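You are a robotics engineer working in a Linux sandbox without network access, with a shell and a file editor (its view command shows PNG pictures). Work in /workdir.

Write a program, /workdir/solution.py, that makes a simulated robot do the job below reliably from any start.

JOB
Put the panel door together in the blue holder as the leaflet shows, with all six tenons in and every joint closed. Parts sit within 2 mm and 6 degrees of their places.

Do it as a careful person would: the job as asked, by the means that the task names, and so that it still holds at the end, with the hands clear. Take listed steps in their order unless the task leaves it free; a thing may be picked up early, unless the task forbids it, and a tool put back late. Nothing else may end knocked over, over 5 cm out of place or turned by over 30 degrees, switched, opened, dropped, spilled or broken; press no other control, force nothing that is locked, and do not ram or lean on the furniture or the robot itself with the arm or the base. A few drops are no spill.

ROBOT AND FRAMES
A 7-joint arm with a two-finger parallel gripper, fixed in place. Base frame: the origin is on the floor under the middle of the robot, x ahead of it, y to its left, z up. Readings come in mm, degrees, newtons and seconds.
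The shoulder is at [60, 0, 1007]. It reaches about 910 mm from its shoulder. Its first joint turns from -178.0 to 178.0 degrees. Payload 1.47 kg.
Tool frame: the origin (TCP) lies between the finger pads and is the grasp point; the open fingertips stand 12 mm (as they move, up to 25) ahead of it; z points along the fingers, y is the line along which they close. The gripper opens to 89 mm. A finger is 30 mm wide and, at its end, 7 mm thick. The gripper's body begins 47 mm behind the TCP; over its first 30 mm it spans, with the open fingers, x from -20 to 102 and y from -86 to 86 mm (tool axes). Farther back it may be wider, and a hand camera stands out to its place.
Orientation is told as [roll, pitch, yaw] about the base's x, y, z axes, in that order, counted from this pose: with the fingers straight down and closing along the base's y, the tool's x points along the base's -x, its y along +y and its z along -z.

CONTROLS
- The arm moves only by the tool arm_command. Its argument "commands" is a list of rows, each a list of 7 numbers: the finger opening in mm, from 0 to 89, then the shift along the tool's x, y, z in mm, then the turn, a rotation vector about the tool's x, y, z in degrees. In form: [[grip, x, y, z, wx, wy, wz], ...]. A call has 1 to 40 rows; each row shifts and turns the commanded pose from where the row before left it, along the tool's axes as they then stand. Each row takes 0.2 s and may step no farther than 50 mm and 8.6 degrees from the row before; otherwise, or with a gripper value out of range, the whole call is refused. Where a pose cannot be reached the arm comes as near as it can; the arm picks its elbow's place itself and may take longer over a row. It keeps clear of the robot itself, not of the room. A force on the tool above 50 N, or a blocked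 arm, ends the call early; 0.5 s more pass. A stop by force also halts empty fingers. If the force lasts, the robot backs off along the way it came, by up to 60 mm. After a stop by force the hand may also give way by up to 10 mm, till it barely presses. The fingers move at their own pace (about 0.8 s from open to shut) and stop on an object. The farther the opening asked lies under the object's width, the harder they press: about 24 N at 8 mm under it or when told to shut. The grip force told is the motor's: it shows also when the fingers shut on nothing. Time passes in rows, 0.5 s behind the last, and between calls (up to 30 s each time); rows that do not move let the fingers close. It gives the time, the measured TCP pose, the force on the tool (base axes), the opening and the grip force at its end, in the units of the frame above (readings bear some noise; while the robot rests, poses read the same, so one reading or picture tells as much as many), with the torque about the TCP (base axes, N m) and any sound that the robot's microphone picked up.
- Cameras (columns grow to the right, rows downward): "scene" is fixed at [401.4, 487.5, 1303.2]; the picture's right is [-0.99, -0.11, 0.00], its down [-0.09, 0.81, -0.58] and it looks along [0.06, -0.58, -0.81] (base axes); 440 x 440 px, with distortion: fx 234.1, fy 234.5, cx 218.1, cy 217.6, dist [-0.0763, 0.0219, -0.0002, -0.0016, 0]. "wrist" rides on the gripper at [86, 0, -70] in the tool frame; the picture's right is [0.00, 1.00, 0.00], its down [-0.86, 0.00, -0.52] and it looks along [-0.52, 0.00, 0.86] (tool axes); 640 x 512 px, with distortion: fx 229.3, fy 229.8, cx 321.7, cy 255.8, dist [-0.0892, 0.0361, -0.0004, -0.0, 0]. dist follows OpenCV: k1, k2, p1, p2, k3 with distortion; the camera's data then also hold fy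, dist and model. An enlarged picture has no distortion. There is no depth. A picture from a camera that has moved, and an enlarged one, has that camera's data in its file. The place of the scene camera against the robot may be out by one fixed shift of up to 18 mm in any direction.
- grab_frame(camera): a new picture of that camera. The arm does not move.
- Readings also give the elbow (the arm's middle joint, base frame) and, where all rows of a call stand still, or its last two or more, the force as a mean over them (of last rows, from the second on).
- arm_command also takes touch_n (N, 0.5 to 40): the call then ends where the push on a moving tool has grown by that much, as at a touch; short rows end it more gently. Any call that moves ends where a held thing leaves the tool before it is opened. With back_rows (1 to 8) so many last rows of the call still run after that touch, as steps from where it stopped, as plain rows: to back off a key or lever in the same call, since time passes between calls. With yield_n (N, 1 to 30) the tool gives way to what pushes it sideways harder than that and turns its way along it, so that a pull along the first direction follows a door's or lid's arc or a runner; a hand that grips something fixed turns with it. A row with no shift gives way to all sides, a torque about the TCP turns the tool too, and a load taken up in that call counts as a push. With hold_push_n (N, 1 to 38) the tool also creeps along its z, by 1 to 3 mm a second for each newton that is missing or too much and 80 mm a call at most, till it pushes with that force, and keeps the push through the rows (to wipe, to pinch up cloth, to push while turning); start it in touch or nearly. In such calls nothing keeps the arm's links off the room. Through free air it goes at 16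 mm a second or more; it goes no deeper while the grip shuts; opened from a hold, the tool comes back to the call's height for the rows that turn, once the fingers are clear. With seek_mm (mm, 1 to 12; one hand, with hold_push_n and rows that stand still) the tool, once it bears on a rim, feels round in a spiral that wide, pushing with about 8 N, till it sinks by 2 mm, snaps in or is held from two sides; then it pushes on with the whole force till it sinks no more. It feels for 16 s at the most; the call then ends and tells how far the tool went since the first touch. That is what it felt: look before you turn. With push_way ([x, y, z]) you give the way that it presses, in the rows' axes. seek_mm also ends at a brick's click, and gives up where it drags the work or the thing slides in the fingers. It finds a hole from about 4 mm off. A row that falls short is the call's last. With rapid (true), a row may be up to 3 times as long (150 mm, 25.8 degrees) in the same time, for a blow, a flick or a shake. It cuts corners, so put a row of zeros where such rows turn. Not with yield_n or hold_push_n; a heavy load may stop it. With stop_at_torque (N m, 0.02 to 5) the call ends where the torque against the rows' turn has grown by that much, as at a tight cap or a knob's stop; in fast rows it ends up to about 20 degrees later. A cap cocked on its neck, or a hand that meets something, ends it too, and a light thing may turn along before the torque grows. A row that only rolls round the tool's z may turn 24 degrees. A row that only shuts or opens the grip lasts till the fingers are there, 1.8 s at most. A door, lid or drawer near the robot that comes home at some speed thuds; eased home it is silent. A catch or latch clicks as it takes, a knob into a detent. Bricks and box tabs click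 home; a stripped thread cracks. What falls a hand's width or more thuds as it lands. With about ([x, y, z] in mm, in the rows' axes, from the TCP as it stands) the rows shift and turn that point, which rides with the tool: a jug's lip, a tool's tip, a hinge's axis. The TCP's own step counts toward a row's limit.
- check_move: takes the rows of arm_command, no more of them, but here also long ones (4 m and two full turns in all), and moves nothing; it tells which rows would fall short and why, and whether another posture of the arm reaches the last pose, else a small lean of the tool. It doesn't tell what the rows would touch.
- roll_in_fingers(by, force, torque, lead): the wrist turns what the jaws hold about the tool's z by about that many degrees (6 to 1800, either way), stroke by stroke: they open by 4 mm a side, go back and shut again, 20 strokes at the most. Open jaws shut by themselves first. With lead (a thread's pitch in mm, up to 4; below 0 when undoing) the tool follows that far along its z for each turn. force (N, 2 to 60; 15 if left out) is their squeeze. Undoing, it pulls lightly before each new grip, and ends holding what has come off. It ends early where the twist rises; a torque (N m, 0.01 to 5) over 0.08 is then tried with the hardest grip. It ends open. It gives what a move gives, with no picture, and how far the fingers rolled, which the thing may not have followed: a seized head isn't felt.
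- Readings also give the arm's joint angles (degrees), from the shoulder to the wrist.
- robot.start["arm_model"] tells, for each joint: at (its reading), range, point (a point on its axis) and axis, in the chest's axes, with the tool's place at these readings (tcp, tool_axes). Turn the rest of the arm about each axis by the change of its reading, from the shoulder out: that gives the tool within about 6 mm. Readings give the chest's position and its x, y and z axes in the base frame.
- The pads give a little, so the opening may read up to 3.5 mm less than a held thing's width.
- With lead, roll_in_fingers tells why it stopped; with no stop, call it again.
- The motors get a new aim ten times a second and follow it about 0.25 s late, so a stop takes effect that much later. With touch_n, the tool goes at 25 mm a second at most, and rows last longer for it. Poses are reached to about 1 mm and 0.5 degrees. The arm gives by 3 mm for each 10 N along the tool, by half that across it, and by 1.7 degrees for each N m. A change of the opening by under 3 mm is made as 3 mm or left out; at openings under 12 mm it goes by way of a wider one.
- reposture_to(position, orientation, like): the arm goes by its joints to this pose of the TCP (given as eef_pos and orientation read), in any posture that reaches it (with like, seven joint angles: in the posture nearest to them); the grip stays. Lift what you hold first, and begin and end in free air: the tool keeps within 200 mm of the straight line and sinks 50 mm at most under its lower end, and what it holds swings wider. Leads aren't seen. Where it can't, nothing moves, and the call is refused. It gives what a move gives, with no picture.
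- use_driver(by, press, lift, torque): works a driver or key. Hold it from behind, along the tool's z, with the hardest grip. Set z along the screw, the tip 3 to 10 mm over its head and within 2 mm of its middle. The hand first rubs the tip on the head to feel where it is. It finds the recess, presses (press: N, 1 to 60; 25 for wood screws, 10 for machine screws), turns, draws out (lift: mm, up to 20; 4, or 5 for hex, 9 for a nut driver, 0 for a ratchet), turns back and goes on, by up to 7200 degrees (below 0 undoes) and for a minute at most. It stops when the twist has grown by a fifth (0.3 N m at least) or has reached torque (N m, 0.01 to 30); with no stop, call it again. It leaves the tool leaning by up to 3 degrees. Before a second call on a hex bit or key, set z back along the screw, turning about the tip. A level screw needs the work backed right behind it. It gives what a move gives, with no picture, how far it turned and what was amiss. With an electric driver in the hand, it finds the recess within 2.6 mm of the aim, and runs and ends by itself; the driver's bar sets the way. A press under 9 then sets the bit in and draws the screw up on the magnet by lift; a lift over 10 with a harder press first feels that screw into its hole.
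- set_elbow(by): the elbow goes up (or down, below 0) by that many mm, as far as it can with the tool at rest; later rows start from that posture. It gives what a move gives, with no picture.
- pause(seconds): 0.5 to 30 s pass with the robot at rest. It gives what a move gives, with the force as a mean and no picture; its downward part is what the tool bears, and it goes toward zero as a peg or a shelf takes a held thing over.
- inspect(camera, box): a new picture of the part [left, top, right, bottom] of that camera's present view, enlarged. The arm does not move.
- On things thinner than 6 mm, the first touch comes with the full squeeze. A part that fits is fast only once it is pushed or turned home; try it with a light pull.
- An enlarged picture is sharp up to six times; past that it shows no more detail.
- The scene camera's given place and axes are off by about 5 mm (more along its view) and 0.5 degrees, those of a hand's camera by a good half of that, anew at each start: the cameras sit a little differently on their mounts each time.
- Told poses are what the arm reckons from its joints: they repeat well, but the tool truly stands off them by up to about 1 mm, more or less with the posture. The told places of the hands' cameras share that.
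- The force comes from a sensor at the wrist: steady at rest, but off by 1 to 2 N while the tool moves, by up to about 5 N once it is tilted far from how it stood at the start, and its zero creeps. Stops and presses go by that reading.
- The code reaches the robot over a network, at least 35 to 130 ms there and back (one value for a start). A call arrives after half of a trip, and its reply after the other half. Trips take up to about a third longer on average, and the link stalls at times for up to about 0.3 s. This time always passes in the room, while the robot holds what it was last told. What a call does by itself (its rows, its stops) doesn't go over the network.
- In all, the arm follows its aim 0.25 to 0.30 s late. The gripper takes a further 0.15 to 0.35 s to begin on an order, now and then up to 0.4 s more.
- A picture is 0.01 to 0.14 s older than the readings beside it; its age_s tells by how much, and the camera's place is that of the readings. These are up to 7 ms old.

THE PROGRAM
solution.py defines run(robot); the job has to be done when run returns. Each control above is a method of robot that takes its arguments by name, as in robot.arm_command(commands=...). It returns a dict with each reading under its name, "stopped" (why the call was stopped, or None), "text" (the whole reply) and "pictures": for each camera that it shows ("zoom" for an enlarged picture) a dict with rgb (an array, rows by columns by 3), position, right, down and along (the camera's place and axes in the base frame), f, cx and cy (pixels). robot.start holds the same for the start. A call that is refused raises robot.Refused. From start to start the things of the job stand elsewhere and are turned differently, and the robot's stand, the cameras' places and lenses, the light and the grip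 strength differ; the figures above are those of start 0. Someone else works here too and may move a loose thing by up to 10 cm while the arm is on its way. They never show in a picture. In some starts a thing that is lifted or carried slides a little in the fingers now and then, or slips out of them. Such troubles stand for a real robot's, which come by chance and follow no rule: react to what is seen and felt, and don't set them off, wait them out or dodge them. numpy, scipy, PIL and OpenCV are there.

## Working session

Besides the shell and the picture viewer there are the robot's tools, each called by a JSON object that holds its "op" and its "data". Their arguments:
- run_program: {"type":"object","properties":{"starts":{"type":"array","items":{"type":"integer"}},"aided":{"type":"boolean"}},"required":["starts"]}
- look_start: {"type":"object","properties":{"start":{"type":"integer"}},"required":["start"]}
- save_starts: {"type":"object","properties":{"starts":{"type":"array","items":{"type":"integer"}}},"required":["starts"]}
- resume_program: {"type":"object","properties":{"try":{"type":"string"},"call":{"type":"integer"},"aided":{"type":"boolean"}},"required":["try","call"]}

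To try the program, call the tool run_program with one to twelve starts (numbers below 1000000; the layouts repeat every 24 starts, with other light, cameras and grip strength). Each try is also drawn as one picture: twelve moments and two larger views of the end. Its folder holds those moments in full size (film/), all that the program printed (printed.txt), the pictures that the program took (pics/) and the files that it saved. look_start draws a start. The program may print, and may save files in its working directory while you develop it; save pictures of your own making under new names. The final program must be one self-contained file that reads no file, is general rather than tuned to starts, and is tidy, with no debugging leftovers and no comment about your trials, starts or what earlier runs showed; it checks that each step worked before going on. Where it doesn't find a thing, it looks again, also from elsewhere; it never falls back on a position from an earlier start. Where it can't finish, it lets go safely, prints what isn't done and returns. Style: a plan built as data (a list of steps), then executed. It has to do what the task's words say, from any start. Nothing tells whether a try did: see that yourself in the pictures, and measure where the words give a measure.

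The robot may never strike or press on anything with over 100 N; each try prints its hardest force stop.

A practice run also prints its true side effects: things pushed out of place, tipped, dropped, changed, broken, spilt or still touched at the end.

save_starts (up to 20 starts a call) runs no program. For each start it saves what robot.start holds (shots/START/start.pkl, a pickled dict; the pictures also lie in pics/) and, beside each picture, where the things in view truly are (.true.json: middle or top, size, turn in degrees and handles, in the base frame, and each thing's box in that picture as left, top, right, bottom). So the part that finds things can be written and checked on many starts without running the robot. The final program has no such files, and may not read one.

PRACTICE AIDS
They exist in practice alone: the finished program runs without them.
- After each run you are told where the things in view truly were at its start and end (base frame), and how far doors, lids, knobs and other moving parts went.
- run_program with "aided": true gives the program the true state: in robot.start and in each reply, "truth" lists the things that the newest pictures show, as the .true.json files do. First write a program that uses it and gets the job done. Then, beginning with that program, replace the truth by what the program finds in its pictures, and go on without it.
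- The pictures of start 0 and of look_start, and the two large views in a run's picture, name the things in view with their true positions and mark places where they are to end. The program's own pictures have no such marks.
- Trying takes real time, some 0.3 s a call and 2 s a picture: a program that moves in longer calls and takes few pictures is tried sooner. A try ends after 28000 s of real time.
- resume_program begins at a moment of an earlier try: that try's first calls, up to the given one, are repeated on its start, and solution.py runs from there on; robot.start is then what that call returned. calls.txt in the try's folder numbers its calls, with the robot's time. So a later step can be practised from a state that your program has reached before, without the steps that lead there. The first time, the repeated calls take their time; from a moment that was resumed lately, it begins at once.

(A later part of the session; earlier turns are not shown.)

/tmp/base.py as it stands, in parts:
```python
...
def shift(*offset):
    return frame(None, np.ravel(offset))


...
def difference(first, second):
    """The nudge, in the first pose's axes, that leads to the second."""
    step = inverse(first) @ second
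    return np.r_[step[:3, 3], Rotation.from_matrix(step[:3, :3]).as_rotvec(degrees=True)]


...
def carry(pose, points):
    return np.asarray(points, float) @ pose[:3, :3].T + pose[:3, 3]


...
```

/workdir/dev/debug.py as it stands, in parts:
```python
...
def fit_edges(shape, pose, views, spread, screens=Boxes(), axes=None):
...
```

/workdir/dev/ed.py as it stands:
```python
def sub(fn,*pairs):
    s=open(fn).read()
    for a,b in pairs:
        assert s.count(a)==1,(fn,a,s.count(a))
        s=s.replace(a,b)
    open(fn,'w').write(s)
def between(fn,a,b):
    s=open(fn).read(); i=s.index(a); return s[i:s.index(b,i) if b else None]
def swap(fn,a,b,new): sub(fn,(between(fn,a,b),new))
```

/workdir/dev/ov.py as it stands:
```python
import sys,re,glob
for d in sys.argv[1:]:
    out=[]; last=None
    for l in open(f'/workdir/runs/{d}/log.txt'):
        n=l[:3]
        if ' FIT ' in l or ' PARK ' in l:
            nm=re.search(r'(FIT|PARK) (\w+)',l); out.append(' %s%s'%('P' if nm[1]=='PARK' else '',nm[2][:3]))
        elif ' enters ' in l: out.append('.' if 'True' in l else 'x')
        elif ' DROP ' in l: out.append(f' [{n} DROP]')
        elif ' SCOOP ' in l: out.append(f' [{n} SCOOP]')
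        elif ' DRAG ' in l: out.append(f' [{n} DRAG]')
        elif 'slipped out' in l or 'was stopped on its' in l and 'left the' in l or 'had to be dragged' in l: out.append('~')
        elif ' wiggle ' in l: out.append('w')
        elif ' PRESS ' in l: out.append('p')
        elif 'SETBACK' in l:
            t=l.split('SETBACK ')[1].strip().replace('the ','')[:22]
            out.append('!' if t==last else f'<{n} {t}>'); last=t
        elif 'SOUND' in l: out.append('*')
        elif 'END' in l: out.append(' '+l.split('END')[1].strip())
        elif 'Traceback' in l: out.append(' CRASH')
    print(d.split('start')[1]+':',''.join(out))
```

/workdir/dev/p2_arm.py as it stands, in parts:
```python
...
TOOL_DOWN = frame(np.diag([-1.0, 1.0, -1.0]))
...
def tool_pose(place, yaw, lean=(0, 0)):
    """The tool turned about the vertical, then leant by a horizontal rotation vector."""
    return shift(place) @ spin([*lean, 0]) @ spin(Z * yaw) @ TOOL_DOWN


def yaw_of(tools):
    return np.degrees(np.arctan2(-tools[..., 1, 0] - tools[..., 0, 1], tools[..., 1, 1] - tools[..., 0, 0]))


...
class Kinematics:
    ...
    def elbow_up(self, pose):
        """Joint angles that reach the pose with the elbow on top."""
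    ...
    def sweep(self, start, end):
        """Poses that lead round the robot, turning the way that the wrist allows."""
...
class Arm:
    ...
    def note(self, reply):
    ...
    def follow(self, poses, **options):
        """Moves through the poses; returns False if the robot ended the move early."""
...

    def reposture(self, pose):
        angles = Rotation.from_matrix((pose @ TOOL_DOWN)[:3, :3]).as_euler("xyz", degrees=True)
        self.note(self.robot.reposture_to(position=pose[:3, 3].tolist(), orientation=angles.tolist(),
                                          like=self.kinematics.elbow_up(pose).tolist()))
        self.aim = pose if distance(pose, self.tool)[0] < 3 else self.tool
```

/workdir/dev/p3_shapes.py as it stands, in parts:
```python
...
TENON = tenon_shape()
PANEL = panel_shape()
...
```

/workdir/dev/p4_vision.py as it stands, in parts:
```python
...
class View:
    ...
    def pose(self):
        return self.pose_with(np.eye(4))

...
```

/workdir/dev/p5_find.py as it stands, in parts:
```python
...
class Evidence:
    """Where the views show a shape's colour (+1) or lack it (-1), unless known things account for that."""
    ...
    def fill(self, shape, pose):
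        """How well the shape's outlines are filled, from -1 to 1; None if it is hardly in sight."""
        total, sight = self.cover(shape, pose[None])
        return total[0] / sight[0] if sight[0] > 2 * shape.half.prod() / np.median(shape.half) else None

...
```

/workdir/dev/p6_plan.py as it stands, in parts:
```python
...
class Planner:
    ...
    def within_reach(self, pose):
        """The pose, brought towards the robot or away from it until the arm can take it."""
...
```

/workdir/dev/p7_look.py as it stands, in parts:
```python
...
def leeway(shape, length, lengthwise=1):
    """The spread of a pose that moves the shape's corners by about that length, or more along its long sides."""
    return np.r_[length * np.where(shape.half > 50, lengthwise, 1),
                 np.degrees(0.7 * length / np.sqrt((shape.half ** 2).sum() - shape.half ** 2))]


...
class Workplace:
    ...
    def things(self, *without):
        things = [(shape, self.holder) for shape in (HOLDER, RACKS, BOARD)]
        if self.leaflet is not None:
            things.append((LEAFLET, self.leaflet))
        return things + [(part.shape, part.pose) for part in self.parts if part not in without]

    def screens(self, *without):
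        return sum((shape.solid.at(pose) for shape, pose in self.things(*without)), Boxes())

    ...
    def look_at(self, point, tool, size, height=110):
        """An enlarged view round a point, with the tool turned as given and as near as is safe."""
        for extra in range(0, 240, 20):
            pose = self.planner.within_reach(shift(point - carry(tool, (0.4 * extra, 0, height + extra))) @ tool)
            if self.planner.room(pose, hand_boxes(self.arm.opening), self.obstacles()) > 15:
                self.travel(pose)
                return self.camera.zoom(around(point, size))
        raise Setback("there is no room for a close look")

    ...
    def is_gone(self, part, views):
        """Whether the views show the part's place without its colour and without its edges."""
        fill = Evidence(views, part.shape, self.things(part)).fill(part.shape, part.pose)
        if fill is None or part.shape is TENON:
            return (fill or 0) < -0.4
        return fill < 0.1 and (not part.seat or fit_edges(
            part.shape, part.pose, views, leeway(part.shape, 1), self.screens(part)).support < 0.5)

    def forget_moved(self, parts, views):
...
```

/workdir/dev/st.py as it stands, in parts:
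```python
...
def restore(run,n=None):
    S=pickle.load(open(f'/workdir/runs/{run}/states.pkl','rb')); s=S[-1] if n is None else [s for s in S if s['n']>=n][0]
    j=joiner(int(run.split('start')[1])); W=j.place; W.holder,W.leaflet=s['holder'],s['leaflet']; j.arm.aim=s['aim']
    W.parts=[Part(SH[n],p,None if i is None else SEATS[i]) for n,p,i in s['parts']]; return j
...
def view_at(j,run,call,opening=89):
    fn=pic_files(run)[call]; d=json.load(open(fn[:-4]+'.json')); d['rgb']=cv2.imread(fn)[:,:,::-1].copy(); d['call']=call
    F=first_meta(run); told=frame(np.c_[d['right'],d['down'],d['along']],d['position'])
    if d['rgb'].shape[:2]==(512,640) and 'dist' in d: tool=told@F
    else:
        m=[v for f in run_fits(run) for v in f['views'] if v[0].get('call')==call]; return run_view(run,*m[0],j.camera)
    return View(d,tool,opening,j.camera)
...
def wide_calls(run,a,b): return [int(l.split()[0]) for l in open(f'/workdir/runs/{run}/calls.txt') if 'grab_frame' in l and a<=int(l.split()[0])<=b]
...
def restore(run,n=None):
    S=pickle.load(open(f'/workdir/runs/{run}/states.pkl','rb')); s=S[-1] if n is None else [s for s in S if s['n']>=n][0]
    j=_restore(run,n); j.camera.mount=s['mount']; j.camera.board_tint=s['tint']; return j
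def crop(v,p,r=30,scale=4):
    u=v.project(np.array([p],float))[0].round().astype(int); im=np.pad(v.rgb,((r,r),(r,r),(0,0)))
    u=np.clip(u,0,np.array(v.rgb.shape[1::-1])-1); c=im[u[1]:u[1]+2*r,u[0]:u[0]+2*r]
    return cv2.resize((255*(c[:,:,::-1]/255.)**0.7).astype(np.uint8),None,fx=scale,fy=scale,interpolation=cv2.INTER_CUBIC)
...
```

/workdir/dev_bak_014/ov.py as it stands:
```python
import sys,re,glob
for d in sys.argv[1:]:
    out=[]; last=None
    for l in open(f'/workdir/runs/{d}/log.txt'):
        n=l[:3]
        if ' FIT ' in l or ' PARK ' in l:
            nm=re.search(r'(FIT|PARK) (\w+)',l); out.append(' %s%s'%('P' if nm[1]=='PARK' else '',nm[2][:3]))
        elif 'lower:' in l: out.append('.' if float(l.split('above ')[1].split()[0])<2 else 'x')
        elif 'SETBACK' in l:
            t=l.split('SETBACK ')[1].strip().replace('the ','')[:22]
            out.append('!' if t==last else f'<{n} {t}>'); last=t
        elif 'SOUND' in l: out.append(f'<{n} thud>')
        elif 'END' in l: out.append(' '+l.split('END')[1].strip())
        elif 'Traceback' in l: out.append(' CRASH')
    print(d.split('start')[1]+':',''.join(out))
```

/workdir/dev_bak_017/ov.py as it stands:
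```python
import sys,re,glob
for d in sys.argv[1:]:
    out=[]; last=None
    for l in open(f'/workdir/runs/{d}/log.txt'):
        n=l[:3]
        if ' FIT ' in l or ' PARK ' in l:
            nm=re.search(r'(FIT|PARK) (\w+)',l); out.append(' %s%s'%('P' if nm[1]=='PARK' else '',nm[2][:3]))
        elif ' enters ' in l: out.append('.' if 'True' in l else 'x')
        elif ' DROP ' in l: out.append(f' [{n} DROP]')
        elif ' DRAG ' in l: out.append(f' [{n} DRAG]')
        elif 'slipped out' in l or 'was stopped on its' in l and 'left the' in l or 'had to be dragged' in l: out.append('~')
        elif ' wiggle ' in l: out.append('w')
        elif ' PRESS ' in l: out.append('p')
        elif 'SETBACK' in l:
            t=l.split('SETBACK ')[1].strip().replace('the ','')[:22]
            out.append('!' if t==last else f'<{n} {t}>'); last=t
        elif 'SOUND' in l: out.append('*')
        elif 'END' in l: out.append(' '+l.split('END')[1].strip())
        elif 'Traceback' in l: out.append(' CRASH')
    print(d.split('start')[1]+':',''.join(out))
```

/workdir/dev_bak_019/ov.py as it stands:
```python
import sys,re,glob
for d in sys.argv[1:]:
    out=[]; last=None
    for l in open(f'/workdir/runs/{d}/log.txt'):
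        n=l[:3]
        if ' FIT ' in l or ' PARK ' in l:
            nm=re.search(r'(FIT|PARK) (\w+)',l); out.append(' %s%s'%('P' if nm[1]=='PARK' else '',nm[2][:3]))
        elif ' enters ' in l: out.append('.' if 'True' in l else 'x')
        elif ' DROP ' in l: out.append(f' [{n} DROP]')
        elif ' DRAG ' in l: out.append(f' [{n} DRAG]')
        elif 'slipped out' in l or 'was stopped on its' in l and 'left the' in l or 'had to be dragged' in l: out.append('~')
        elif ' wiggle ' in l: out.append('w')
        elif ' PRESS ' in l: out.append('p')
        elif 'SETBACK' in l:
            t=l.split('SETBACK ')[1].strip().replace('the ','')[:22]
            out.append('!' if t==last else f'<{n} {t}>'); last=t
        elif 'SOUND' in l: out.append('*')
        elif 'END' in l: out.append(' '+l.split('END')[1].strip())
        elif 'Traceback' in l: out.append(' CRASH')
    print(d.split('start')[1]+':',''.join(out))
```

```bash
cd /workdir/dev; python ov.py 028_start{98,99,100,102,103,104,105,106}; grep -E "FIT|PARK|SCOOP|PUSH|RISE|DROP|SETBACK|STOCK|TRUTH.*rail|REFUSED" ../runs/028_start100/log.txt | cut -c1-330 | awk '/FIT middle/{f=1} f' | head -24
```

```text
98:  sti. ten. ten. ten. end. end. mid. pan.p pan [242 DROP]~<278 no panel is in sight> [316 SCOOP]. pan.p ten [388 DROP]*~ ten. ten. ten. sti.p real 2172 cpu 396
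99:  stiwww. ten. ten. ten. mid. end. end. pan [209 DROP]~ pan.p ten. ten. ten. sti.p real 1453 cpu 143
100:  sti. ten. ten. ten. mid~~ mid<165 there is no room for a> mid! mid! mid! mid! mid! mid! real 1244 cpu 238
102:  sti [066 DROP]~ ten [098 DROP]~ ten. ten. ten. mid. Pend. end. end. pan [292 DROP]~<336 no tenon can be taken >!!!!!!! real 5215 cpu 2450
103:  stiw.www. ten. ten. ten. mid. Pend. end. end. pan [247 DROP]*~ pan.p [311 SCOOP]wwwxwwwx. pan [369 DROP]*~ [397 SCOOP]wwwwwwxwwwxw. pan.p ten. ten. ten. sti.p real 2486 cpu 282
104:  stiw. ten. ten. ten. end. mid. end. pan.p pan [237 DROP]~ [265 SCOOP]ww. pan.p ten [342 DROP]~ ten. ten. ten. sti [454 DROP]~p real 1952 cpu 222
105:  sti [058 DROP]~ ten. ten [110 DROP]*~ ten. ten. end. mid [222 DROP]*~ mid. end. pan [305 DROP]*~ pan.p [371 SCOOP]. pan.p ten. ten. ten. sti.p real 2267 cpu 273
106:  sti<061 stile is not where it > sti. ten [117 DROP]*~ ten. ten. ten. end [225 DROP]*~ Pend. end. end. mid. pan.p pan [383 DROP]*~ [411 SCOOP] [465 SCOOP]wwwxwwwxwww. pan.p ten. ten. ten. sti.p real 2756 cpu 338
130   254 FIT middle rail@[639.3 432.3 811.3] yaw166 tilt180.0 -> [  0.    0.  102.5] w20 lean 15/15 cost 0.6 [  1.32   0.   -48.36]
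141   276 TRUTH middle rail [639. 432. 847.] {'yaw': -14.0, 'tilt': 0}
142   278 TRUTH middle rail [676. 338. 797.] {'yaw': 4.0, 'tilt': 60}
142   278 SETBACK the arm was stopped on its way (stopped in row 10: the held thing left the tool; the commanded pose is now the measured one)
143   280 SETBACK the middle rail slipped out of the fingers
165   330 STOCK [555.86 180.05 758.76] True ['panel@[ 432.4 -120.8  818.9] yaw-90 tilt2.3', 'stile@[385.8 180.  768.8] yaw90 tilt180.0', 'end rail@[530.8 401.  811.3] yaw66 tilt0.0', 'end rail@[338.8 372.2 811.4] yaw19 tilt0.0', 'panel@[ 532.8 -120.8  818.8] yaw90 tilt2.1', 'middle rail@[676.9 338.4 797.7] yaw5 tilt119.6'] 13
165   330 FIT middle rail@[676.9 338.4 797.7] yaw5 tilt119.6 -> [  0.    0.  102.5] w20 lean 0/60 cost 3.5 [-7.86  0.   13.73]
165   330 SETBACK there is no room for a close look
177   347 STOCK [555.86 180.05 758.76] True ['panel@[ 432.4 -120.8  818.9] yaw-90 tilt2.3', 'stile@[385.8 180.  768.8] yaw90 tilt180.0', 'end rail@[530.8 401.  811.3] yaw66 tilt0.0', 'end rail@[338.8 372.2 811.4] yaw19 tilt0.0', 'panel@[ 532.8 -120.8  818.8] yaw90 tilt2.1', 'middle rail@[676.9 338.4 797.7] yaw5 tilt119.6'] 13
177   347 FIT middle rail@[676.9 338.4 797.7] yaw5 tilt119.6 -> [  0.    0.  102.5] w20 lean 0/60 cost 4.5 [-7.86  0.   13.73]
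177   347 SETBACK there is no room for a close look
225   454 STOCK [555.86 180.05 758.76] True ['panel@[ 532.7 -120.7  818.8] yaw-90 tilt2.1', 'panel@[ 432.7 -120.8  818.8] yaw-90 tilt2.3', 'stile@[385.6 180.1 768.8] yaw90 tilt180.0', 'end rail@[530.6 401.1 811.3] yaw66 tilt0.0', 'end rail@[338.5 372.3 811.4] yaw19 tilt0.0', 'middle rail@[676.8 338.5 797.7] yaw5 tilt119.5'] 13
225   454 FIT middle rail@[676.8 338.5 797.7] yaw5 tilt119.5 -> [  0.    0.  102.5] w20 lean 0/60 cost 5.2 [-11.6    0.    36.55]
225   454 SETBACK there is no room for a close look
237   471 STOCK [555.86 180.05 758.76] True ['panel@[ 532.7 -120.7  818.8] yaw-90 tilt2.1', 'panel@[ 432.7 -120.8  818.8] yaw-90 tilt2.3', 'stile@[385.6 180.1 768.8] yaw90 tilt180.0', 'end rail@[530.6 401.1 811.3] yaw66 tilt0.0', 'end rail@[338.5 372.3 811.4] yaw19 tilt0.0', 'middle rail@[676.8 338.5 797.7] yaw5 tilt119.5'] 13
237   471 FIT middle rail@[676.8 338.5 797.7] yaw5 tilt119.5 -> [  0.    0.  102.5] w20 lean 0/60 cost 5.5 [-7.86  0.   13.73]
237   471 SETBACK there is no room for a close look
249   499 STOCK [555.86 180.05 758.76] True ['panel@[ 532.7 -120.7  818.8] yaw-90 tilt2.1', 'panel@[ 432.7 -120.8  818.8] yaw-90 tilt2.3', 'stile@[385.6 180.1 768.8] yaw90 tilt180.0', 'end rail@[530.6 401.1 811.3] yaw66 tilt0.0', 'end rail@[338.5 372.3 811.4] yaw19 tilt0.0', 'middle rail@[676.8 338.5 797.7] yaw5 tilt119.5'] 13
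249   499 FIT middle rail@[676.8 338.5 797.7] yaw5 tilt119.5 -> [  0.    0.  102.5] w20 lean 0/60 cost 6.2 [-11.6    0.    36.55]
249   499 SETBACK there is no room for a close look
309   644 STOCK [555.86 180.05 758.76] True ['panel@[ 532.6 -120.6  817.9] yaw-90 tilt2.0', 'panel@[ 432.4 -120.7  817.8] yaw-90 tilt2.3', 'end rail@[530.6 401.1 811.3] yaw66 tilt180.0', 'end rail@[338.6 372.2 811.4] yaw19 tilt0.0', 'middle rail@[676.8 338.4 797.7] yaw5 tilt119.7', 'stile@[385.3 180.3 768.8] yaw90 tilt180.0'] 13
309   644 FIT middle rail@[676.8 338.4 797.7] yaw5 tilt119.7 -> [  0.    0.  102.5] w20 lean 0/60 cost 6.5 [-7.86  0.   13.73]
309   644 SETBACK there is no room for a close look
321   663 STOCK [555.86 180.05 758.76] True ['panel@[ 532.6 -120.6  817.9] yaw-90 tilt2.0', 'panel@[ 432.4 -120.7  817.8] yaw-90 tilt2.3', 'end rail@[530.6 401.1 811.3] yaw66 tilt180.0', 'end rail@[338.6 372.2 811.4] yaw19 tilt0.0', 'middle rail@[676.8 338.4 797.7] yaw5 tilt119.7', 'stile@[385.3 180.3 768.8] yaw90 tilt180.0'] 13
```

```bash
cd /workdir/dev; grep -E "FIT|PARK|SCOOP|PUSH|RISE|DROP|SETBACK|STOCK|TRUTH|REFUSED|fill" ../runs/028_start102/log.txt | cut -c1-430 | awk '/DROP panel/{f=1} f' | head -24; grep -B3 -A3 REFUSED ../runs/028_start106/log.txt | cut -c1-250 | head -40
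```

```text
292   598 DROP panel row 13 of 13 [ 656.89  -42.82 1031.9 ]
293   599 TRUTH middle rail [655.  38. 863.] {'yaw': 83.0, 'tilt': 6}
293   599 TRUTH end rail [ 656. -125.  862.] {'yaw': 91.0, 'tilt': 176}
293   599 TRUTH door panel [653. -50. 876.] {'yaw': -88.0, 'tilt': 2}
296   603 SETBACK the panel slipped out of the fingers
308   620   fill stile [657.  31. 779.] 0.23
308   620   fill middle rail [656.  30. 861.] 0.07
308   620   fill end rail [ 656. -120.  861.] 0.02
336   702   fill tenon [656.  30. 799.] -0.88
336   702 STOCK [656.63  31.17 758.85] True ['panel@[ 633.7 -269.8  817.1] yaw-90 tilt2.0', 'stile@[486.5  31.1 768.8] yaw90 tilt180.0', 'tenon@[524.3 365.8 767.1] yaw90 tilt169.2', 'middle rail@[846.6 -12.7 768.9] yaw164 tilt90.0', 'panel@[654.3 -49.2 876.4] yaw92 tilt1.9'] 12
336   702 SETBACK no tenon can be taken as it lies
340   738 RISE [-79. -20. 114. 101.  29.  43. -18.] [ 526.  431. 1059.] 0
350   754   fill middle rail [847. -13. 769.] 0.25
390   899 STOCK [656.63  31.17 758.85] True ['panel@[ 633.7 -269.8  817.1] yaw-90 tilt2.0', 'stile@[486.5  31.1 768.8] yaw90 tilt180.0', 'tenon@[524.3 365.8 767.1] yaw90 tilt169.2', 'middle rail@[846.6 -12.7 768.9] yaw164 tilt90.0', 'panel@[654.3 -49.2 876.4] yaw92 tilt1.9'] 12
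390   899 SETBACK no tenon can be taken as it lies
438  1074 STOCK [656.63  31.17 758.85] True ['panel@[ 633.7 -269.8  817.1] yaw-90 tilt2.0', 'stile@[486.5  31.1 768.8] yaw90 tilt180.0', 'tenon@[524.3 365.8 767.1] yaw90 tilt169.2', 'middle rail@[846.6 -12.7 768.9] yaw164 tilt90.0', 'panel@[654.3 -49.2 876.4] yaw92 tilt1.9'] 12
438  1074 SETBACK no tenon can be taken as it lies
450  1121   fill end rail [ 656. -120.  861.] 0.01
512  1327 STOCK [656.63  31.17 758.85] True ['panel@[ 633.4 -269.6  818.4] yaw-90 tilt2.1', 'stile@[486.6  31.1 768.9] yaw90 tilt180.0', 'panel@[654.4 -49.2 876.6] yaw92 tilt1.9', 'tenon@[524.5 365.3 766.8] yaw90 tilt168.8', 'middle rail@[656.3  39.  863.7] yaw-97 tilt5.2'] 12
512  1327 SETBACK no tenon can be taken as it lies
568  1519 STOCK [656.63  31.17 758.85] True ['panel@[ 633.4 -269.6  818.4] yaw-90 tilt2.1', 'stile@[486.6  31.1 768.9] yaw90 tilt180.0', 'panel@[654.4 -49.2 876.6] yaw92 tilt1.9', 'tenon@[524.5 365.3 766.8] yaw90 tilt168.8', 'middle rail@[656.3  39.  863.7] yaw-97 tilt5.2'] 12
568  1519 SETBACK no tenon can be taken as it lies
616  1696 STOCK [656.63  31.17 758.85] True ['panel@[ 633.4 -269.6  818.4] yaw-90 tilt2.1', 'stile@[486.6  31.1 768.9] yaw90 tilt180.0', 'panel@[654.4 -49.2 876.6] yaw92 tilt1.9', 'tenon@[524.5 365.3 766.8] yaw90 tilt168.8', 'middle rail@[656.3  39.  863.7] yaw-97 tilt5.2'] 12
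616  1696 SETBACK no tenon can be taken as it lies
426   896   fit measure_grip panel [424, 425, 426] [-2.75 -0.06  0.59 -0.05  0.07 -0.03] sup 0.00/0.00 n 973
426   896 RISE [ 117.  -16. -133.  126.   16.   15. -132.] [ 621. -150.  908.] 1
427   925 TRUTH door panel [ 657. -144. 1186.] {'yaw': -83.0, 'tilt': 148}
428   925 REFUSED reposture_to it found no way there; nothing moved
429   926 RISE [ 112.   -4. -131.   80.   13.   69. -118.] [ 621. -150. 1244.] 1
431   927 REFUSED reposture_to it found no way there; nothing moved
432   936 TRUTH door panel [ 658. -143.  991.] {'yaw': -83.0, 'tilt': 148}
433   941 TRUTH door panel [ 658. -142.  889.] {'yaw': -83.0, 'tilt': 148}
434   942 TRUTH door panel [615. -92. 765.] {'yaw': -132.0, 'tilt': 101}
```

```bash
cd /workdir/dev; sed -n 1,200p ../runs/028_start106/log.txt | awk '$1>=40 && $1<=80' | cut -c1-220 | head -40
```

```text
040   101   fit slot_votes end rail [40] [ 2.04  0.45 -3.67  0.21 -0.51 -0.76] sup 0.96/0.86 n 362
040   101   votes (29, np.int64(28))
040   101   votes (81, np.int64(1))
042   104   fit slot_votes end rail [42] [ 1.71 -1.95 -1.9  -0.11 -0.13 -0.61] sup 0.95/0.87 n 369
042   104   votes (26, np.int64(25))
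042   104   votes (83, np.int64(0))
044   106   fit slot_votes end rail [44] [-0.69 -0.37  2.98 -0.24 -0.11 -0.11] sup 0.94/0.89 n 264
044   106   votes (41, np.int64(41))
044   106   votes (41, np.int64(3))
046   109   fit slot_votes end rail [46] [-2.4   1.02  2.01 -0.18 -0.34 -0.08] sup 0.96/0.92 n 361
046   109   votes (83, np.int64(80))
046   109   votes (27, np.int64(1))
048   112   fit slot_votes end rail [48] [ 0.11  1.21  1.82  0.01 -0.03  0.77] sup 0.82/0.88 n 350
048   112   votes (34, np.int64(32))
048   112   votes (79, np.int64(79))
050   114   fit slot_votes end rail [50] [-1.11  0.22  0.24 -0.08 -0.37  0.44] sup 0.91/0.72 n 381
050   114   votes (25, np.int64(24))
050   114   votes (84, np.int64(79))
050   114 STOCK [554.92 130.21 758.39] True ['panel@[ 531.4 -170.2  818.5] yaw-90 tilt2.0', 'panel@[ 431.4 -170.2  818.4] yaw-90 tilt2.2', 'stile@[459.8 165.4 768.4] yaw90 tilt0.0', 'stile@[385.  130.2 768.4] yaw90 tilt1
050   114 FIT stile@[459.8 165.4 768.4] yaw90 tilt0.0 -> [ 0.  0. 20.] w20 lean 0/0 cost 0.3 [0. 0. 6.]
052   120   fit measure_mouth assembly [52] [ 1.23  0.05  0.09  0.08 -0.12 -0.03] sup 0.84/0.88 n 349
054   125   fit measure_mouth assembly [54] [ 1.32 -0.41  0.11  0.06 -0.01 -0.2 ] sup 0.85/0.97 n 299
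061   136   fit refit stile [56, 58, 61] [-4.88 -0.23  0.58  0.    0.36 -0.14] sup 0.62/0.34 n 1047
061   136   fit refit stile [56, 58, 61] [-1.1  -0.01  0.13 -0.   -0.01  0.01] sup 0.59/0.31 n 1049
061   136   fit examine stile [56] [ 0.01  0.15  0.07 -0.07  0.02  0.06] sup 0.73/0.30 n 374
061   136   fit examine stile [58] [-0.17  0.16  0.26 -0.21 -0.03  0.02] sup 0.53/0.46 n 247
061   136   fit examine stile [61] [ 0.37 -0.13  0.13  0.12  0.    0.13] sup 0.76/0.24 n 432
061   136 SETBACK the stile is not where it was
077   172   fit look_for stile [75, 77] [-4.35 -0.39 -0.62  0.41  0.04 -0.07] sup 0.14/0.00 n 863
077   172   fit refit stile [69, 71, 73] [0.01 0.02 0.02 0.07 0.02 0.  ] sup 0.93/0.98 n 1110
077   172   fit refit stile [69, 71, 73] [ 0.05 -0.37  0.03  0.   -0.    0.  ] sup 0.89/0.98 n 1109
079   181   fit slot_votes stile [79] [-0.   -0.25 -1.21 -1.61  0.01 -0.04] sup 1.00/1.00 n 300
079   181   votes (106, np.int64(84))
079   181   votes (0, 0)
```

```bash
cd /workdir/dev; cat p4_vision.py
```

```text
# ---------------------------------------------------------------- pictures and edge fitting

def tints(rgb):
    """Logarithms of red and of blue, each against green."""
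    logs = np.log(rgb + np.float32(3))
    return logs[..., [0, 2]] - logs[..., [1]]


def likeness(rgb, colour, board_tint):
    """How well each pixel has the colour, from 0 to 1; the parts board is the reference."""
    def ramp(values, low, high):
        return np.clip((values - low) / (high - low), 0, 1)

    red, blue = np.moveaxis(tints(rgb) - np.float32(board_tint), -1, 0)
    warmth, purple = red - blue, red + 0.8 * blue
    if colour == "blue":
        return ramp(-warmth, 0.2, 0.4)
    if colour == "brown":
        return ramp(warmth, 0.18, 0.36) * ramp(purple, 0.11, 0.21)
    return ramp(warmth, *{"pale": (0.13, 0.27), "amber": (0.43, 0.52)}[colour]) * ramp(purple, 0.25, 0.15)


class View:
    """One picture of the wrist camera, with the hand as it stood then."""

    def __init__(self, picture, tool, opening, camera):
        self.rgb = picture["rgb"]
        self.told = frame(np.c_[picture["right"], picture["down"], picture["along"]], picture["position"])
        self.focal = np.array([picture["f"], picture.get("fy", picture["f"])])
        self.centre = np.array([picture["cx"], picture["cy"]])
        self.distortion = picture.get("dist", np.zeros(5))
        self.tool, self.camera = tool, camera
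        self.hand = (finger_boxes(opening) + HAND_BODY).at(tool)

    @property
    def pose(self):
        return self.pose_with(np.eye(4))

    def pose_with(self, remount):
        return self.tool @ remount @ self.camera.mount @ inverse(self.tool) @ self.told

    @property
    def eye(self):
        return self.pose[:3, 3]

    def project(self, points, pose=None):
        """Pixels of base-frame points; those behind the camera land far outside."""
        local = carry(inverse(self.pose if pose is None else pose), points)
        x, y = (local[..., i] / np.maximum(local[..., 2], 1e-3) for i in (0, 1))
        k1, k2, p1, p2, k3 = self.distortion
        r2 = np.minimum(x * x + y * y, 5.0)
        radial = 1 + r2 * (k1 + r2 * (k2 + r2 * k3))
        bent = np.stack([x * radial + 2 * p1 * x * y + p2 * (r2 + 2 * x * x),
                         y * radial + 2 * p2 * x * y + p1 * (r2 + 2 * y * y)], -1)
        return bent * self.focal + self.centre

    def rays(self, pixels):
        """Unit directions of pixels, in the camera's axes."""
        lens = np.array([[self.focal[0], 0, self.centre[0]], [0, self.focal[1], self.centre[1]], [0, 0, 1]])
        flat = cv2.undistortPoints(np.array(pixels, float).reshape(-1, 1, 2), lens,
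                                   np.array(self.distortion, float))[:, 0]
        return unit(np.c_[flat, np.ones(len(flat))])

    @cached_property
    def all_rays(self):
        pixels = np.indices(self.rgb.shape[:2])[::-1].transpose(1, 2, 0)
        return self.rays(pixels).reshape(self.rgb.shape).astype(np.float32)

    @cached_property
    def smoothed(self):
        return cv2.GaussianBlur(self.rgb.astype(np.float32), (0, 0), 0.9)

    def likeness(self, colour):
        return likeness(self.smoothed, colour, self.camera.board_tint)

    def on_plane(self, pixels, height):
        rays = self.rays(pixels) @ self.pose[:3, :3].T
        return self.eye + rays * (height - self.eye[2]) / np.minimum(rays[:, 2:], -1e-3)

    def grain(self, points):
        """How many pixels an edge at these points may be off, as the drawings are not exact."""
        return np.maximum(1, 0.22 * self.focal[0] / np.linalg.norm(points - self.eye, axis=-1))

    def within(self, pixels, margin=2):
        return ((pixels >= margin) & (pixels < np.array(self.rgb.shape[1::-1]) - 1 - margin)).all(-1)

    def sees(self, points, screens):
        seen = self.within(self.project(points))
        seen[seen] = ~(screens + self.hand).hide(points[seen], self.eye)
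        return seen


def sample(image, pixels):
    """Interpolated values of an image at an array of pixels."""
    flat = np.clip(pixels.reshape(-1, 2), -10, 5000).astype(np.float32)
    grid = np.resize(flat, (len(flat) // 1000 + 1, 1000, 2))
    values = cv2.remap(image, grid, None, cv2.INTER_LINEAR, borderMode=cv2.BORDER_REPLICATE)
    return values.reshape(-1, *image.shape[2:])[:len(flat)].reshape(*pixels.shape[:-1], *image.shape[2:])


def edge_points(shape, pose, view, screens, count):
    """Points on the shape's visible edges: own-frame places, pixels and picture normals."""
    starts, spans = shape.edges[:, 0], shape.edges[:, 1] - shape.edges[:, 0]
    fine = np.linspace(0, 1, 25)[:, None, None]
    traced = view.project(carry(pose, starts + spans * fine))
    lengths = np.linalg.norm(np.diff(traced, axis=0), axis=2) * view.within(traced[1:]) * view.within(traced[:-1])
    # Short edges get more than their share of points, since they tell where the long ones end.
    shares = np.sqrt(lengths.sum(0)) * (lengths.sum(0) > 5)
    numbers = np.ceil(np.minimum(count * shares / max(shares.sum(), 1), lengths.sum(0) / 2.5)).astype(int)
    owner = np.repeat(np.arange(len(starts)), numbers)
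    if not len(owner):
        return [np.zeros((0, size)) for size in (3, 2, 2)]
    part = np.concatenate([
        np.interp((np.arange(n) + 1) / (n + 1) * lengths[:, i].sum(),
                  np.r_[0, np.cumsum(lengths[:, i] + 1e-9)], fine.ravel())
        for i, n in enumerate(numbers)])
    local = starts[owner] + spans[owner] * part[:, None]
    seen = view.sees(carry(pose, local), screens + shape.solid.grown(-0.05).at(pose))
    local, ways = local[seen], unit(spans[owner[seen]])
    pixels = view.project(carry(pose, local))
    along = unit(view.project(carry(pose, local + ways * 0.1)) - pixels)
    return local, pixels, along[:, ::-1] * (1, -1)


def edge_candidates(view, pixels, normals, reach, keep, colour=None):
    """Where the colour steps along each normal, in pixels, and how clearly (0 to 1).

    A step that has the given colour on neither side counts for less.
    """
    offsets = np.arange(-reach - 3, reach + 4)
    beside = np.arange(-3, 4)[:, None, None] * (normals[:, ::-1] * (1, -1))[:, None, None]
    grid = pixels[:, None, None] + offsets[:, None] * normals[:, None, None] + beside
    profile = sample(view.rgb.astype(np.float32), grid).mean(1)
    slope = np.linalg.norm(ndimage.gaussian_filter1d(profile, 0.9, axis=1, order=1), axis=2)
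    before, here, after = slope[:, 2:-4], slope[:, 3:-3], slope[:, 4:-2]
    contrast = np.maximum(here - 0.9, 0) / (profile[:, 3:-3].mean(2) + 25)
    clearness = contrast / (contrast + 0.025) * (here > before) * (here >= after)
    if colour:
        alike = likeness(profile, colour, view.camera.board_tint)
        clearness *= 0.3 + 0.7 * np.maximum(alike[:, :-6], alike[:, 6:])
    places = offsets[3:-3] + np.clip(0.5 * (after - before) / (2 * here - before - after + 1e-6), -0.5, 0.5)
    best = np.argsort(-clearness, axis=1)[:, :keep]
    return np.take_along_axis(places, best, 1), np.take_along_axis(clearness, best, 1)


@dataclass
class Fit:
    """A pose, and the share of its edge points that show: of all, and of those that fix its worst axis."""
    pose: np.ndarray
    support: float = 0.0
    weakest: float = 0.0
    points: int = 0
    mount: np.ndarray = None

    @property
    def sure(self):
        return self.support > 0.62 and self.weakest > 0.5

    @property
    def merit(self):
        return self.support + 0.3 * self.weakest


def best_change(jacobian, places, clearness, spread, centre, search):
    """The change of parameters that lays the edge points on the edge candidates."""
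    prior = np.diag(1 / spread ** 2) * len(jacobian) / 60
    # Points that alone tell some direction count for more, lest long edges drown them.
    shares = ((jacobian @ np.linalg.inv(jacobian.T @ jacobian + prior)) * jacobian).sum(1)
    shares = 0.3 / len(shares) + 0.7 * shares / shares.sum()

    def matches(changes, width):
        return clearness * np.exp(-0.5 * ((places - (changes @ jacobian.T)[..., None]) / width) ** 2)

    def best_of(changes, blur):
        for width in np.geomspace(blur, 0.7, 10):
            weights = matches(changes, width)
            weights /= (weights.sum(2, keepdims=True) + 0.15) * width ** 2
            normal = (jacobian.T * weights.sum(2)[:, None]) @ jacobian + prior
            pull = (weights * places).sum(2) @ jacobian + prior @ centre
            changes = np.linalg.solve(normal, pull[..., None])[..., 0]
        doubts = 0.002 * (((changes - centre) / spread) ** 2).sum(1)
        return changes[np.argmax(matches(changes, 1.5).max(2) @ shares - doubts)]

    def rough_scores(changes, blur):
        reach = int(np.abs(places).max()) + 2
        steps = np.arange(-reach, reach + 1)[:, None]
        table = (clearness[:, None] * np.exp(-0.5 * ((steps - places[:, None]) / blur) ** 2)).max(2)
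        index = np.clip(np.rint(changes @ jacobian.T).astype(int) + reach, 0, 2 * reach)
        return table[np.arange(len(table)), index] @ shares

    if not search:
        return best_of(np.zeros((1, len(spread))), 1.5)
    blur = max(1.5, 0.2 * np.sqrt(((jacobian * spread) ** 2).sum(1).mean()))
    trials = np.random.default_rng(0).normal(size=(2000, len(spread))) * spread
    trials *= np.linspace(0, 1.3, len(trials))[:, None] ** 0.5
    change = best_of(trials[np.r_[0, np.argsort(-rough_scores(trials, blur))[:15]]], blur)
    # Few edges tell some directions apart, so each direction is also searched by itself.
    ways = np.r_[np.linalg.svd(jacobian * spread, full_matrices=False)[2][:5] * spread, np.diag(spread)[:6]]
    for _ in range(2):
        lines = change + np.linspace(-3.5, 3.5, 57)[:, None, None] * ways
        scores = rough_scores(lines, 2)
        peaks = np.argsort(-scores * (scores >= ndimage.maximum_filter1d(scores, 5, axis=0)), axis=None)[:24]
        change = best_of(np.r_[[change], lines.reshape(-1, len(spread))[peaks]], 2)
    return change


def fit_edges(shape, pose, views, spread, screens=Boxes(), axes=None):
    """Refines a pose until the shape's edges lie on those in the views.

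    The spread tells how far off the pose may be, as a nudge in the given axes
    (else the shape's own). Six more numbers let the camera's mount vary too.
    """
    spread = np.array(spread, float)
    axes = pose if axes is None else axes
    grip = inverse(axes) @ pose
    change = np.zeros(len(spread))

    def unpack(values):
        return axes @ nudge(values) @ grip, nudge(values[6:]) if len(values) > 6 else np.eye(4)

    for stage in range(3):
        rows = []
        for view in views:
            placed, mount = unpack(change)
            local, _, normals = edge_points(shape, placed, view, screens, 600)
            if len(local) < 4:
                continue
            pixels = [view.project(carry(moved, local), view.pose_with(mounted)) for moved, mounted
                      in map(unpack, change + np.r_[[0 * change], 0.01 * np.eye(len(change))])]
            jacobian = ((np.array(pixels[1:]) - pixels[0]) * normals).sum(2).T / 0.01
            grain = view.grain(carry(placed, local))[:, None]
            leaps = 3 * np.percentile(np.linalg.norm(jacobian * spread, axis=1), 90) if stage == 0 else 0
            reach = int(min(max(leaps, 5 * grain.mean()), 90))
            places, clearness = edge_candidates(view, pixels[0], normals, reach, 4 if stage else 10, shape.colour)
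            rows.append((jacobian / grain, places / grain, clearness))
        if not rows:
            return Fit(pose, mount=np.eye(4))
        jacobian, places, clearness = (np.concatenate(column) for column in zip(*rows))
        step = best_change(jacobian, places, clearness, spread, -change, stage == 0)
        change = change + step
    misses = np.abs(places - (jacobian @ step)[:, None])
    support = ((clearness * (misses < 1.2)).max(1) > 0.2).mean()
    telling = jacobian[:, :3] ** 2 + 1e-5
    weakest = (((clearness * (misses < 2.2)).max(1) > 0.3) @ telling / telling.sum(0)).min()
    placed, mount = unpack(change)
    return Fit(placed, support, weakest, len(jacobian), mount)
```

```bash
cd /workdir/dev; export PYTHONPATH=.:$PYTHONPATH; cat > /tmp/x.py <<'E'
from st import *
run='028_start102'; j=restore(run,270); W=j.place
print([(p.shape.name,p.seat is not None) for p in W.parts])
W.parts=[p for p in W.parts if not (p.shape is PANEL and p.pose[0,3]<600)]
calls=wide_calls(run,296,308); print(calls); views=[view_at(j,run,c) for c in calls]
for p in W.parts:
    if p.seat and p.shape is not TENON:
        print(p.shape.name,p.pose[:3,3].round(),Evidence(views,p.shape,W.things(p)).fill(p.shape,p.pose))
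        for L in (1,3,5):
            f=fit_edges(p.shape,p.pose,views,leeway(p.shape,L),W.screens(p)); print('  ',L,difference(p.pose,f.pose).round(1),round(f.support,2),round(f.weakest,2), Evidence(views,p.shape,W.things(p)).fill(p.shape,f.pose))
im=np.concatenate([np.concatenate([crop(v,W.holder[:3,3]+(0,-50,100),130,1.6) for v in views[k:k+3]],1) for k in (0,3)],0); cv2.imwrite('/tmp/a.png',im)
E
python /tmp/x.py; cat p5_find.py | sed -n 60,174p
```

```text
[('tenon', False), ('tenon', False), ('panel', False), ('panel', False), ('stile', False), ('stile', True), ('tenon', False), ('tenon', True), ('tenon', True), ('tenon', True), ('middle rail', True), ('end rail', True), ('end rail', True)]
[298, 300, 302, 304, 306, 308]
stile [657.  31. 779.] 0.23405577261677823
   1 [-0.   0.2 -0.4  0.1  0.1 -0.2] 0.68 0.66 0.25067384006346405
   3 [-0.1  0.2 -1.2  0.1  0.4 -0.2] 0.69 0.62 0.22839740705765488
   5 [-0.1  0.2 -1.2  0.2  0.5 -0.2] 0.69 0.62 0.22199539489469108
middle rail [656.  30. 861.] 0.05918264539776152
   1 [ 0.2  2.3  0.8  0.5 -0.  -2.3] 0.49 0.31 0.056104904906632745
   3 [ 11.3   2.2   2.3   1.2   2.8 -10. ] 0.63 0.82 0.2902939515911993
   5 [ 11.5   2.3   2.4   1.2   2.8 -10.1] 0.66 0.83 0.29299164066198746
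end rail [ 656. -120.  861.] 0.022395182431230017
   1 [-2.2  0.8 -0.1  0.1  0.3 -1. ] 0.57 0.4 0.0646568544961961
   3 [-4.4  0.9 -0.6  0.2  3.  -0.7] 0.7 0.67 0.17643802859872998
   5 [-4.4  0.9 -0.6  0.2  3.1 -0.7] 0.7 0.67 0.17714965148026302
end rail [657. 180. 862.] 0.7135609369451199
   1 [-1.6  0.6  0.  -0.1 -0.3 -0.2] 0.89 0.9 0.7925530658921295
   3 [-1.7  0.6 -0.  -0.1 -0.2 -0.2] 0.89 0.9 0.784804130476486
   5 [-1.8  0.6 -0.  -0.1 -0.2 -0.2] 0.89 0.9 0.7836646001376315
                    return fit.pose
    return None


def skin(shape):
    """Points spread over the shape's hull, each with the area vector that it stands for."""
    counts = np.clip(np.rint(shape.half / shape.half.min() * 1.6), 3, 8).astype(int)
    inner = shape.half - np.minimum(0.25 * shape.half, 2.5)
    ticks = [np.linspace(-half, half, count) for count, half in zip(counts, inner)]
    points, areas = [], []
    for axis, side in itertools.product(range(3), (1, -1)):
        face = list(itertools.product(*ticks[:axis], [side * (shape.half[axis] - 0.5)], *ticks[axis + 1:]))
        points += face
        areas += [np.eye(3)[axis] * 2 * shape.half.prod() / shape.half[axis] / len(face)] * len(face)
    return np.array(points), np.array(areas)


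class Evidence:
    """Where the views show a shape's colour (+1) or lack it (-1), unless known things account for that."""

    def __init__(self, views, shape, known):
        def solid_of(shapes):
            return sum((other.solid.at(pose) for other, pose in known if other in shapes), Boxes())

        self.views, self.maps = views, []
        self.solid = solid_of([other for other, _ in known])
        # Tenons are of a warmer shade than the racks.
        paler = [RACKS] if shape is TENON else []
        alike = solid_of([other for other, _ in known if other.colour == shape.colour and other not in paler])
        for view in views:
            values = 2 * np.where(depth_map(view, solid_of(paler).grown(2)) < 1e4,
                                  view.likeness("amber"), view.likeness(shape.colour)) - 1
            values[(depth_map(view, alike.grown(2)) < 1e4) & (values > 0)] = 0
            values[[0, -1]] = values[:, [0, -1]] = 0
            self.maps.append(np.dstack([values, depth_map(view, self.solid.grown(1) + view.hand.grown(2))]))

    def at(self, index, points):
        view = self.views[index]
        values, depth = np.moveaxis(sample(self.maps[index], view.project(points)), -1, 0)
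        return values * (np.linalg.norm(points - view.eye, axis=-1) < depth + 4)

    def hull(self, points):
        """The points that have the colour in several views and lack it in none."""
        votes = np.zeros(len(points))
        for index in range(len(self.views)):
            here = self.at(index, points)
            points, votes = points[here > -0.5], (votes + here)[here > -0.5]
        points = points[votes > min(1.5, len(self.views) - 0.5)]
        return points[~self.solid.grown(2).contain(points)]

    def blobs(self, points, spacing, volume):
        """The connected parts of the hull; first those that have about the given volume."""
        points = self.hull(points)
        if not len(points):
            return []
        tree = cKDTree(points)
        _, labels = connected_components(tree.sparse_distance_matrix(tree, 1.5 * spacing), directed=False)
        misfits = np.abs(np.log(np.bincount(labels) * spacing ** 3 / volume))
        return [points[labels == label] for label in np.argsort(misfits) if misfits[label] < 3]

    def cover(self, shape, poses):
        """For each pose, the evidence under the shape's outlines, and the area that bears any."""
        points, areas = skin(shape)
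        turns = poses[:, :3, :3].transpose(0, 2, 1)
        points, areas = points @ turns + poses[:, None, :3, 3], areas @ turns
        total, sight = np.zeros((2, len(poses)))
        for index, view in enumerate(self.views):
            weights = np.abs((areas * unit(points - view.eye)).sum(2))
            here = self.at(index, points)
            total += (weights * here).sum(1)
            sight += (weights * (here != 0)).sum(1)
        return total, sight

    def fill(self, shape, pose):
        """How well the shape's outlines are filled, from -1 to 1; None if it is hardly in sight."""
        total, sight = self.cover(shape, pose[None])
        return total[0] / sight[0] if sight[0] > 2 * shape.half.prod() / np.median(shape.half) else None

    def search(self, shape, seeds, floor):
        """Poses in which the shape covers most of the colour: one for each way to rest, one leaning."""
        chance = np.random.default_rng(0)
        levers = np.sqrt((shape.half ** 2).sum() - shape.half ** 2)
        found = []
        for resting in [*RESTING, None] if len(seeds) else ():
            poses = np.tile(np.eye(4), (1500, 1, 1))
            poses[:, :3, 3] = chance.choice(seeds, len(poses))
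            if resting is None:
                poses[:, :3, :3], free = Rotation.random(len(poses), random_state=chance).as_matrix(), np.ones(3)
            else:
                poses[:, :3, :3] = Rotation.from_rotvec(Z * chance.uniform(0, np.pi, (len(poses), 1))).as_matrix()
                poses, free = poses @ resting, np.abs(resting[2, :3])
            for step in np.geomspace(0.3 * np.median(shape.half) + 3, 0.5, 14):
                poses[:, 2, 3] = np.maximum(poses[:, 2, 3], floor + np.abs(poses[:, 2, :3]) @ shape.half)
                best = poses[np.argsort(-self.cover(shape, poses)[0])[:20]]
                sizes = chance.normal(size=(240, 6)) * step * (chance.random((240, 6)) < 0.6)
                steps = np.tile(np.eye(4), (240, 1, 1))
                steps[:, :3, 3] = sizes[:, :3] * np.sqrt(shape.half / np.median(shape.half))
                steps[:, :3, :3] = Rotation.from_rotvec(sizes[:, 3:] * free / levers).as_matrix()
                poses = np.r_[best, np.tile(best, (12, 1, 1)) @ steps]
            found.append(best[0])
        return found


def edge_votes(shape, edges, pose, views, screens):
    """How many points of these edges of the shape are in sight, and how many of them show."""
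    seen = shown = 0
    for view in views:
        _, pixels, normals = edge_points(shape.only(edges), pose, view, screens, 100)
        if len(pixels):
            places, clearness = edge_candidates(view, pixels, normals, 5, 4)
            seen += len(pixels)
            shown += ((clearness * (np.abs(places) < 1.5)).max(1) > 0.35).sum()
    return seen, shown
```

View /tmp/a.png

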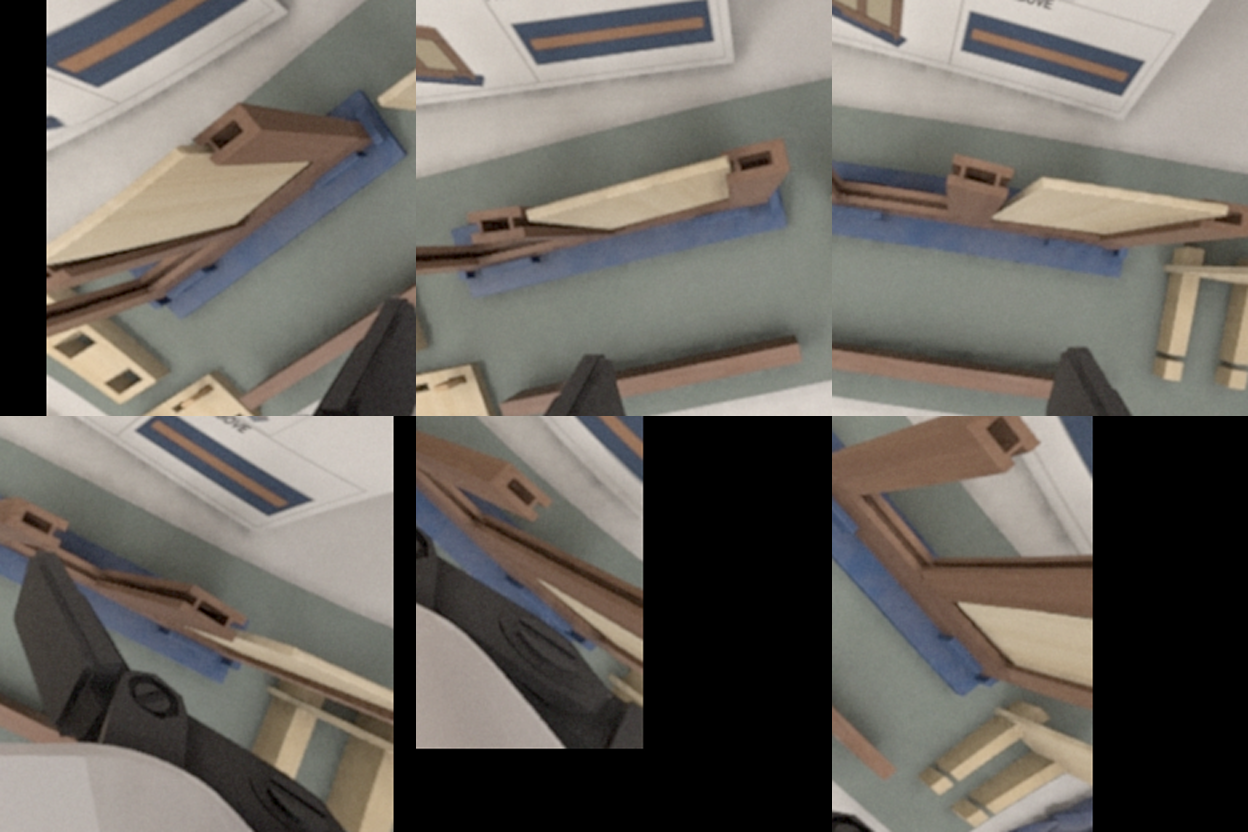

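```bash
cd /workdir/dev; export PYTHONPATH=.:$PYTHONPATH; python - <<'E'
from ed import *
sub('p7_look.py',
('''        return fill < 0.1 and (not part.seat or fit_edges(
            part.shape, part.pose, views, leeway(part.shape, 1), self.screens(part)).support < 0.5)
''','''        # A fitted part that is merely hidden, or pushed askew by another, still shows its edges.
        fits = (fit_edges(part.shape, part.pose, views, leeway(part.shape, play), self.screens(part)) for play in (1, 4))
        return fill < 0.1 and not (part.seat and any(fit.support > least for fit, least in zip(fits, (0.5, 0.58))))
'''),
('''with the tool turned as given and as near as is safe."""
        for extra in range(0, 240, 20):
            pose = self.planner.within_reach(shift(point - carry(tool, (0.4 * extra, 0, height + extra))) @ tool)
''','''as near as is safe, with the tool turned as given or else upright."""
        for way, extra in itertools.product((tool, tool_pose(point, yaw_of(tool))), range(0, 240, 20)):
            pose = self.planner.within_reach(shift(point - carry(way, (0.4 * extra, 0, height + extra))) @ way)
'''))
swap('p2_arm.py','    def reposture(self, pose):','ZZZZ','') if False else None
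sub('p2_arm.py',
('''    def reposture(self, pose):
        angles = Rotation.from_matrix((pose @ TOOL_DOWN)[:3, :3]).as_euler("xyz", degrees=True)
        self.note(self.robot.reposture_to(position=pose[:3, 3].tolist(), orientation=angles.tolist(),
                                          like=self.kinematics.elbow_up(pose).tolist()))
''','''    def reposture(self, pose):
        """Goes to a pose in free air so as to end with the elbow on top; by rows if the robot finds no such way."""
        angles = Rotation.from_matrix((pose @ TOOL_DOWN)[:3, :3]).as_euler("xyz", degrees=True)
        try:
            self.note(self.robot.reposture_to(position=pose[:3, 3].tolist(), orientation=angles.tolist(),
                                              like=self.kinematics.elbow_up(pose).tolist()))
        except self.robot.Refused:
            self.follow(self.kinematics.sweep(self.aim, pose))
'''))
E
awk 'length>120{print FILENAME": "FNR": "length}' p*.py; grep -n "RISE" ../runs/02[78]_start*/log.txt | grep -v "000     0" | cut -c1-150
```

```text
p7_look.py: 206: 121
../runs/027_start96/log.txt:465:508  1116 RISE [ 100.  -28. -134.  152.  -16.  -34. -113.] [ 523. -202.  833.] 0
../runs/027_start96/log.txt:516:521  1150 RISE [ 109.  -25. -135.  133.  -20.  -17.  -99.] [ 623. -218.  907.] 1
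../runs/027_start96/log.txt:588:602  1349 RISE [  -1.   18.   12.  126. -140.   16.  145.] [603. 115. 831.] 0
../runs/027_start96/log.txt:595:610  1376 RISE [ -17.   30.   27.  115. -125.   16.  122.] [663. 115. 827.] 1
../runs/027_start98/log.txt:76:083   197 RISE [-101.  -24.  147.  120.  -19.   74.  145.] [386. 194. 832.] 0
../runs/027_start98/log.txt:120:130   314 RISE [  94.   20. -144.  123.   15.   60.  -12.] [ 386. -320. 1058.] 0
../runs/028_start102/log.txt:320:340   738 RISE [-79. -20. 114. 101.  29.  43. -18.] [ 526.  431. 1059.] 0
../runs/028_start104/log.txt:279:269   553 RISE [-66.  26.  21. 141. -54. -34. -82.] [ 529. -222.  834.] 0
../runs/028_start104/log.txt:290:282   588 RISE [  97.  -32. -125.  129.  -34.  -10.  -96.] [ 627. -222.  910.] 1
../runs/028_start105/log.txt:228:254   538 RISE [-118.  -44.  157.   86.  -33.   62.  -66.] [591. 320. 847.] 0
../runs/028_start105/log.txt:495:502  1105 RISE [ 95.  26. -81. 129.  33.  52.  82.] [486. 131. 859.] 0
../runs/028_start106/log.txt:380:414   862 RISE [  71.  -24. -100.  148.  -13.    4. -120.] [ 509. -165.  852.] 0
../runs/028_start106/log.txt:426:426   896 RISE [ 117.  -16. -133.  126.   16.   15. -132.] [ 621. -150.  908.] 1
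../runs/028_start106/log.txt:429:429   926 RISE [ 112.   -4. -131.   80.   13.   69. -118.] [ 621. -150. 1244.] 1
../runs/028_start106/log.txt:434:435   943 RISE [ 107.    2. -126.  125.   34.   32. -142.] [ 592. -155.  991.] 0
```

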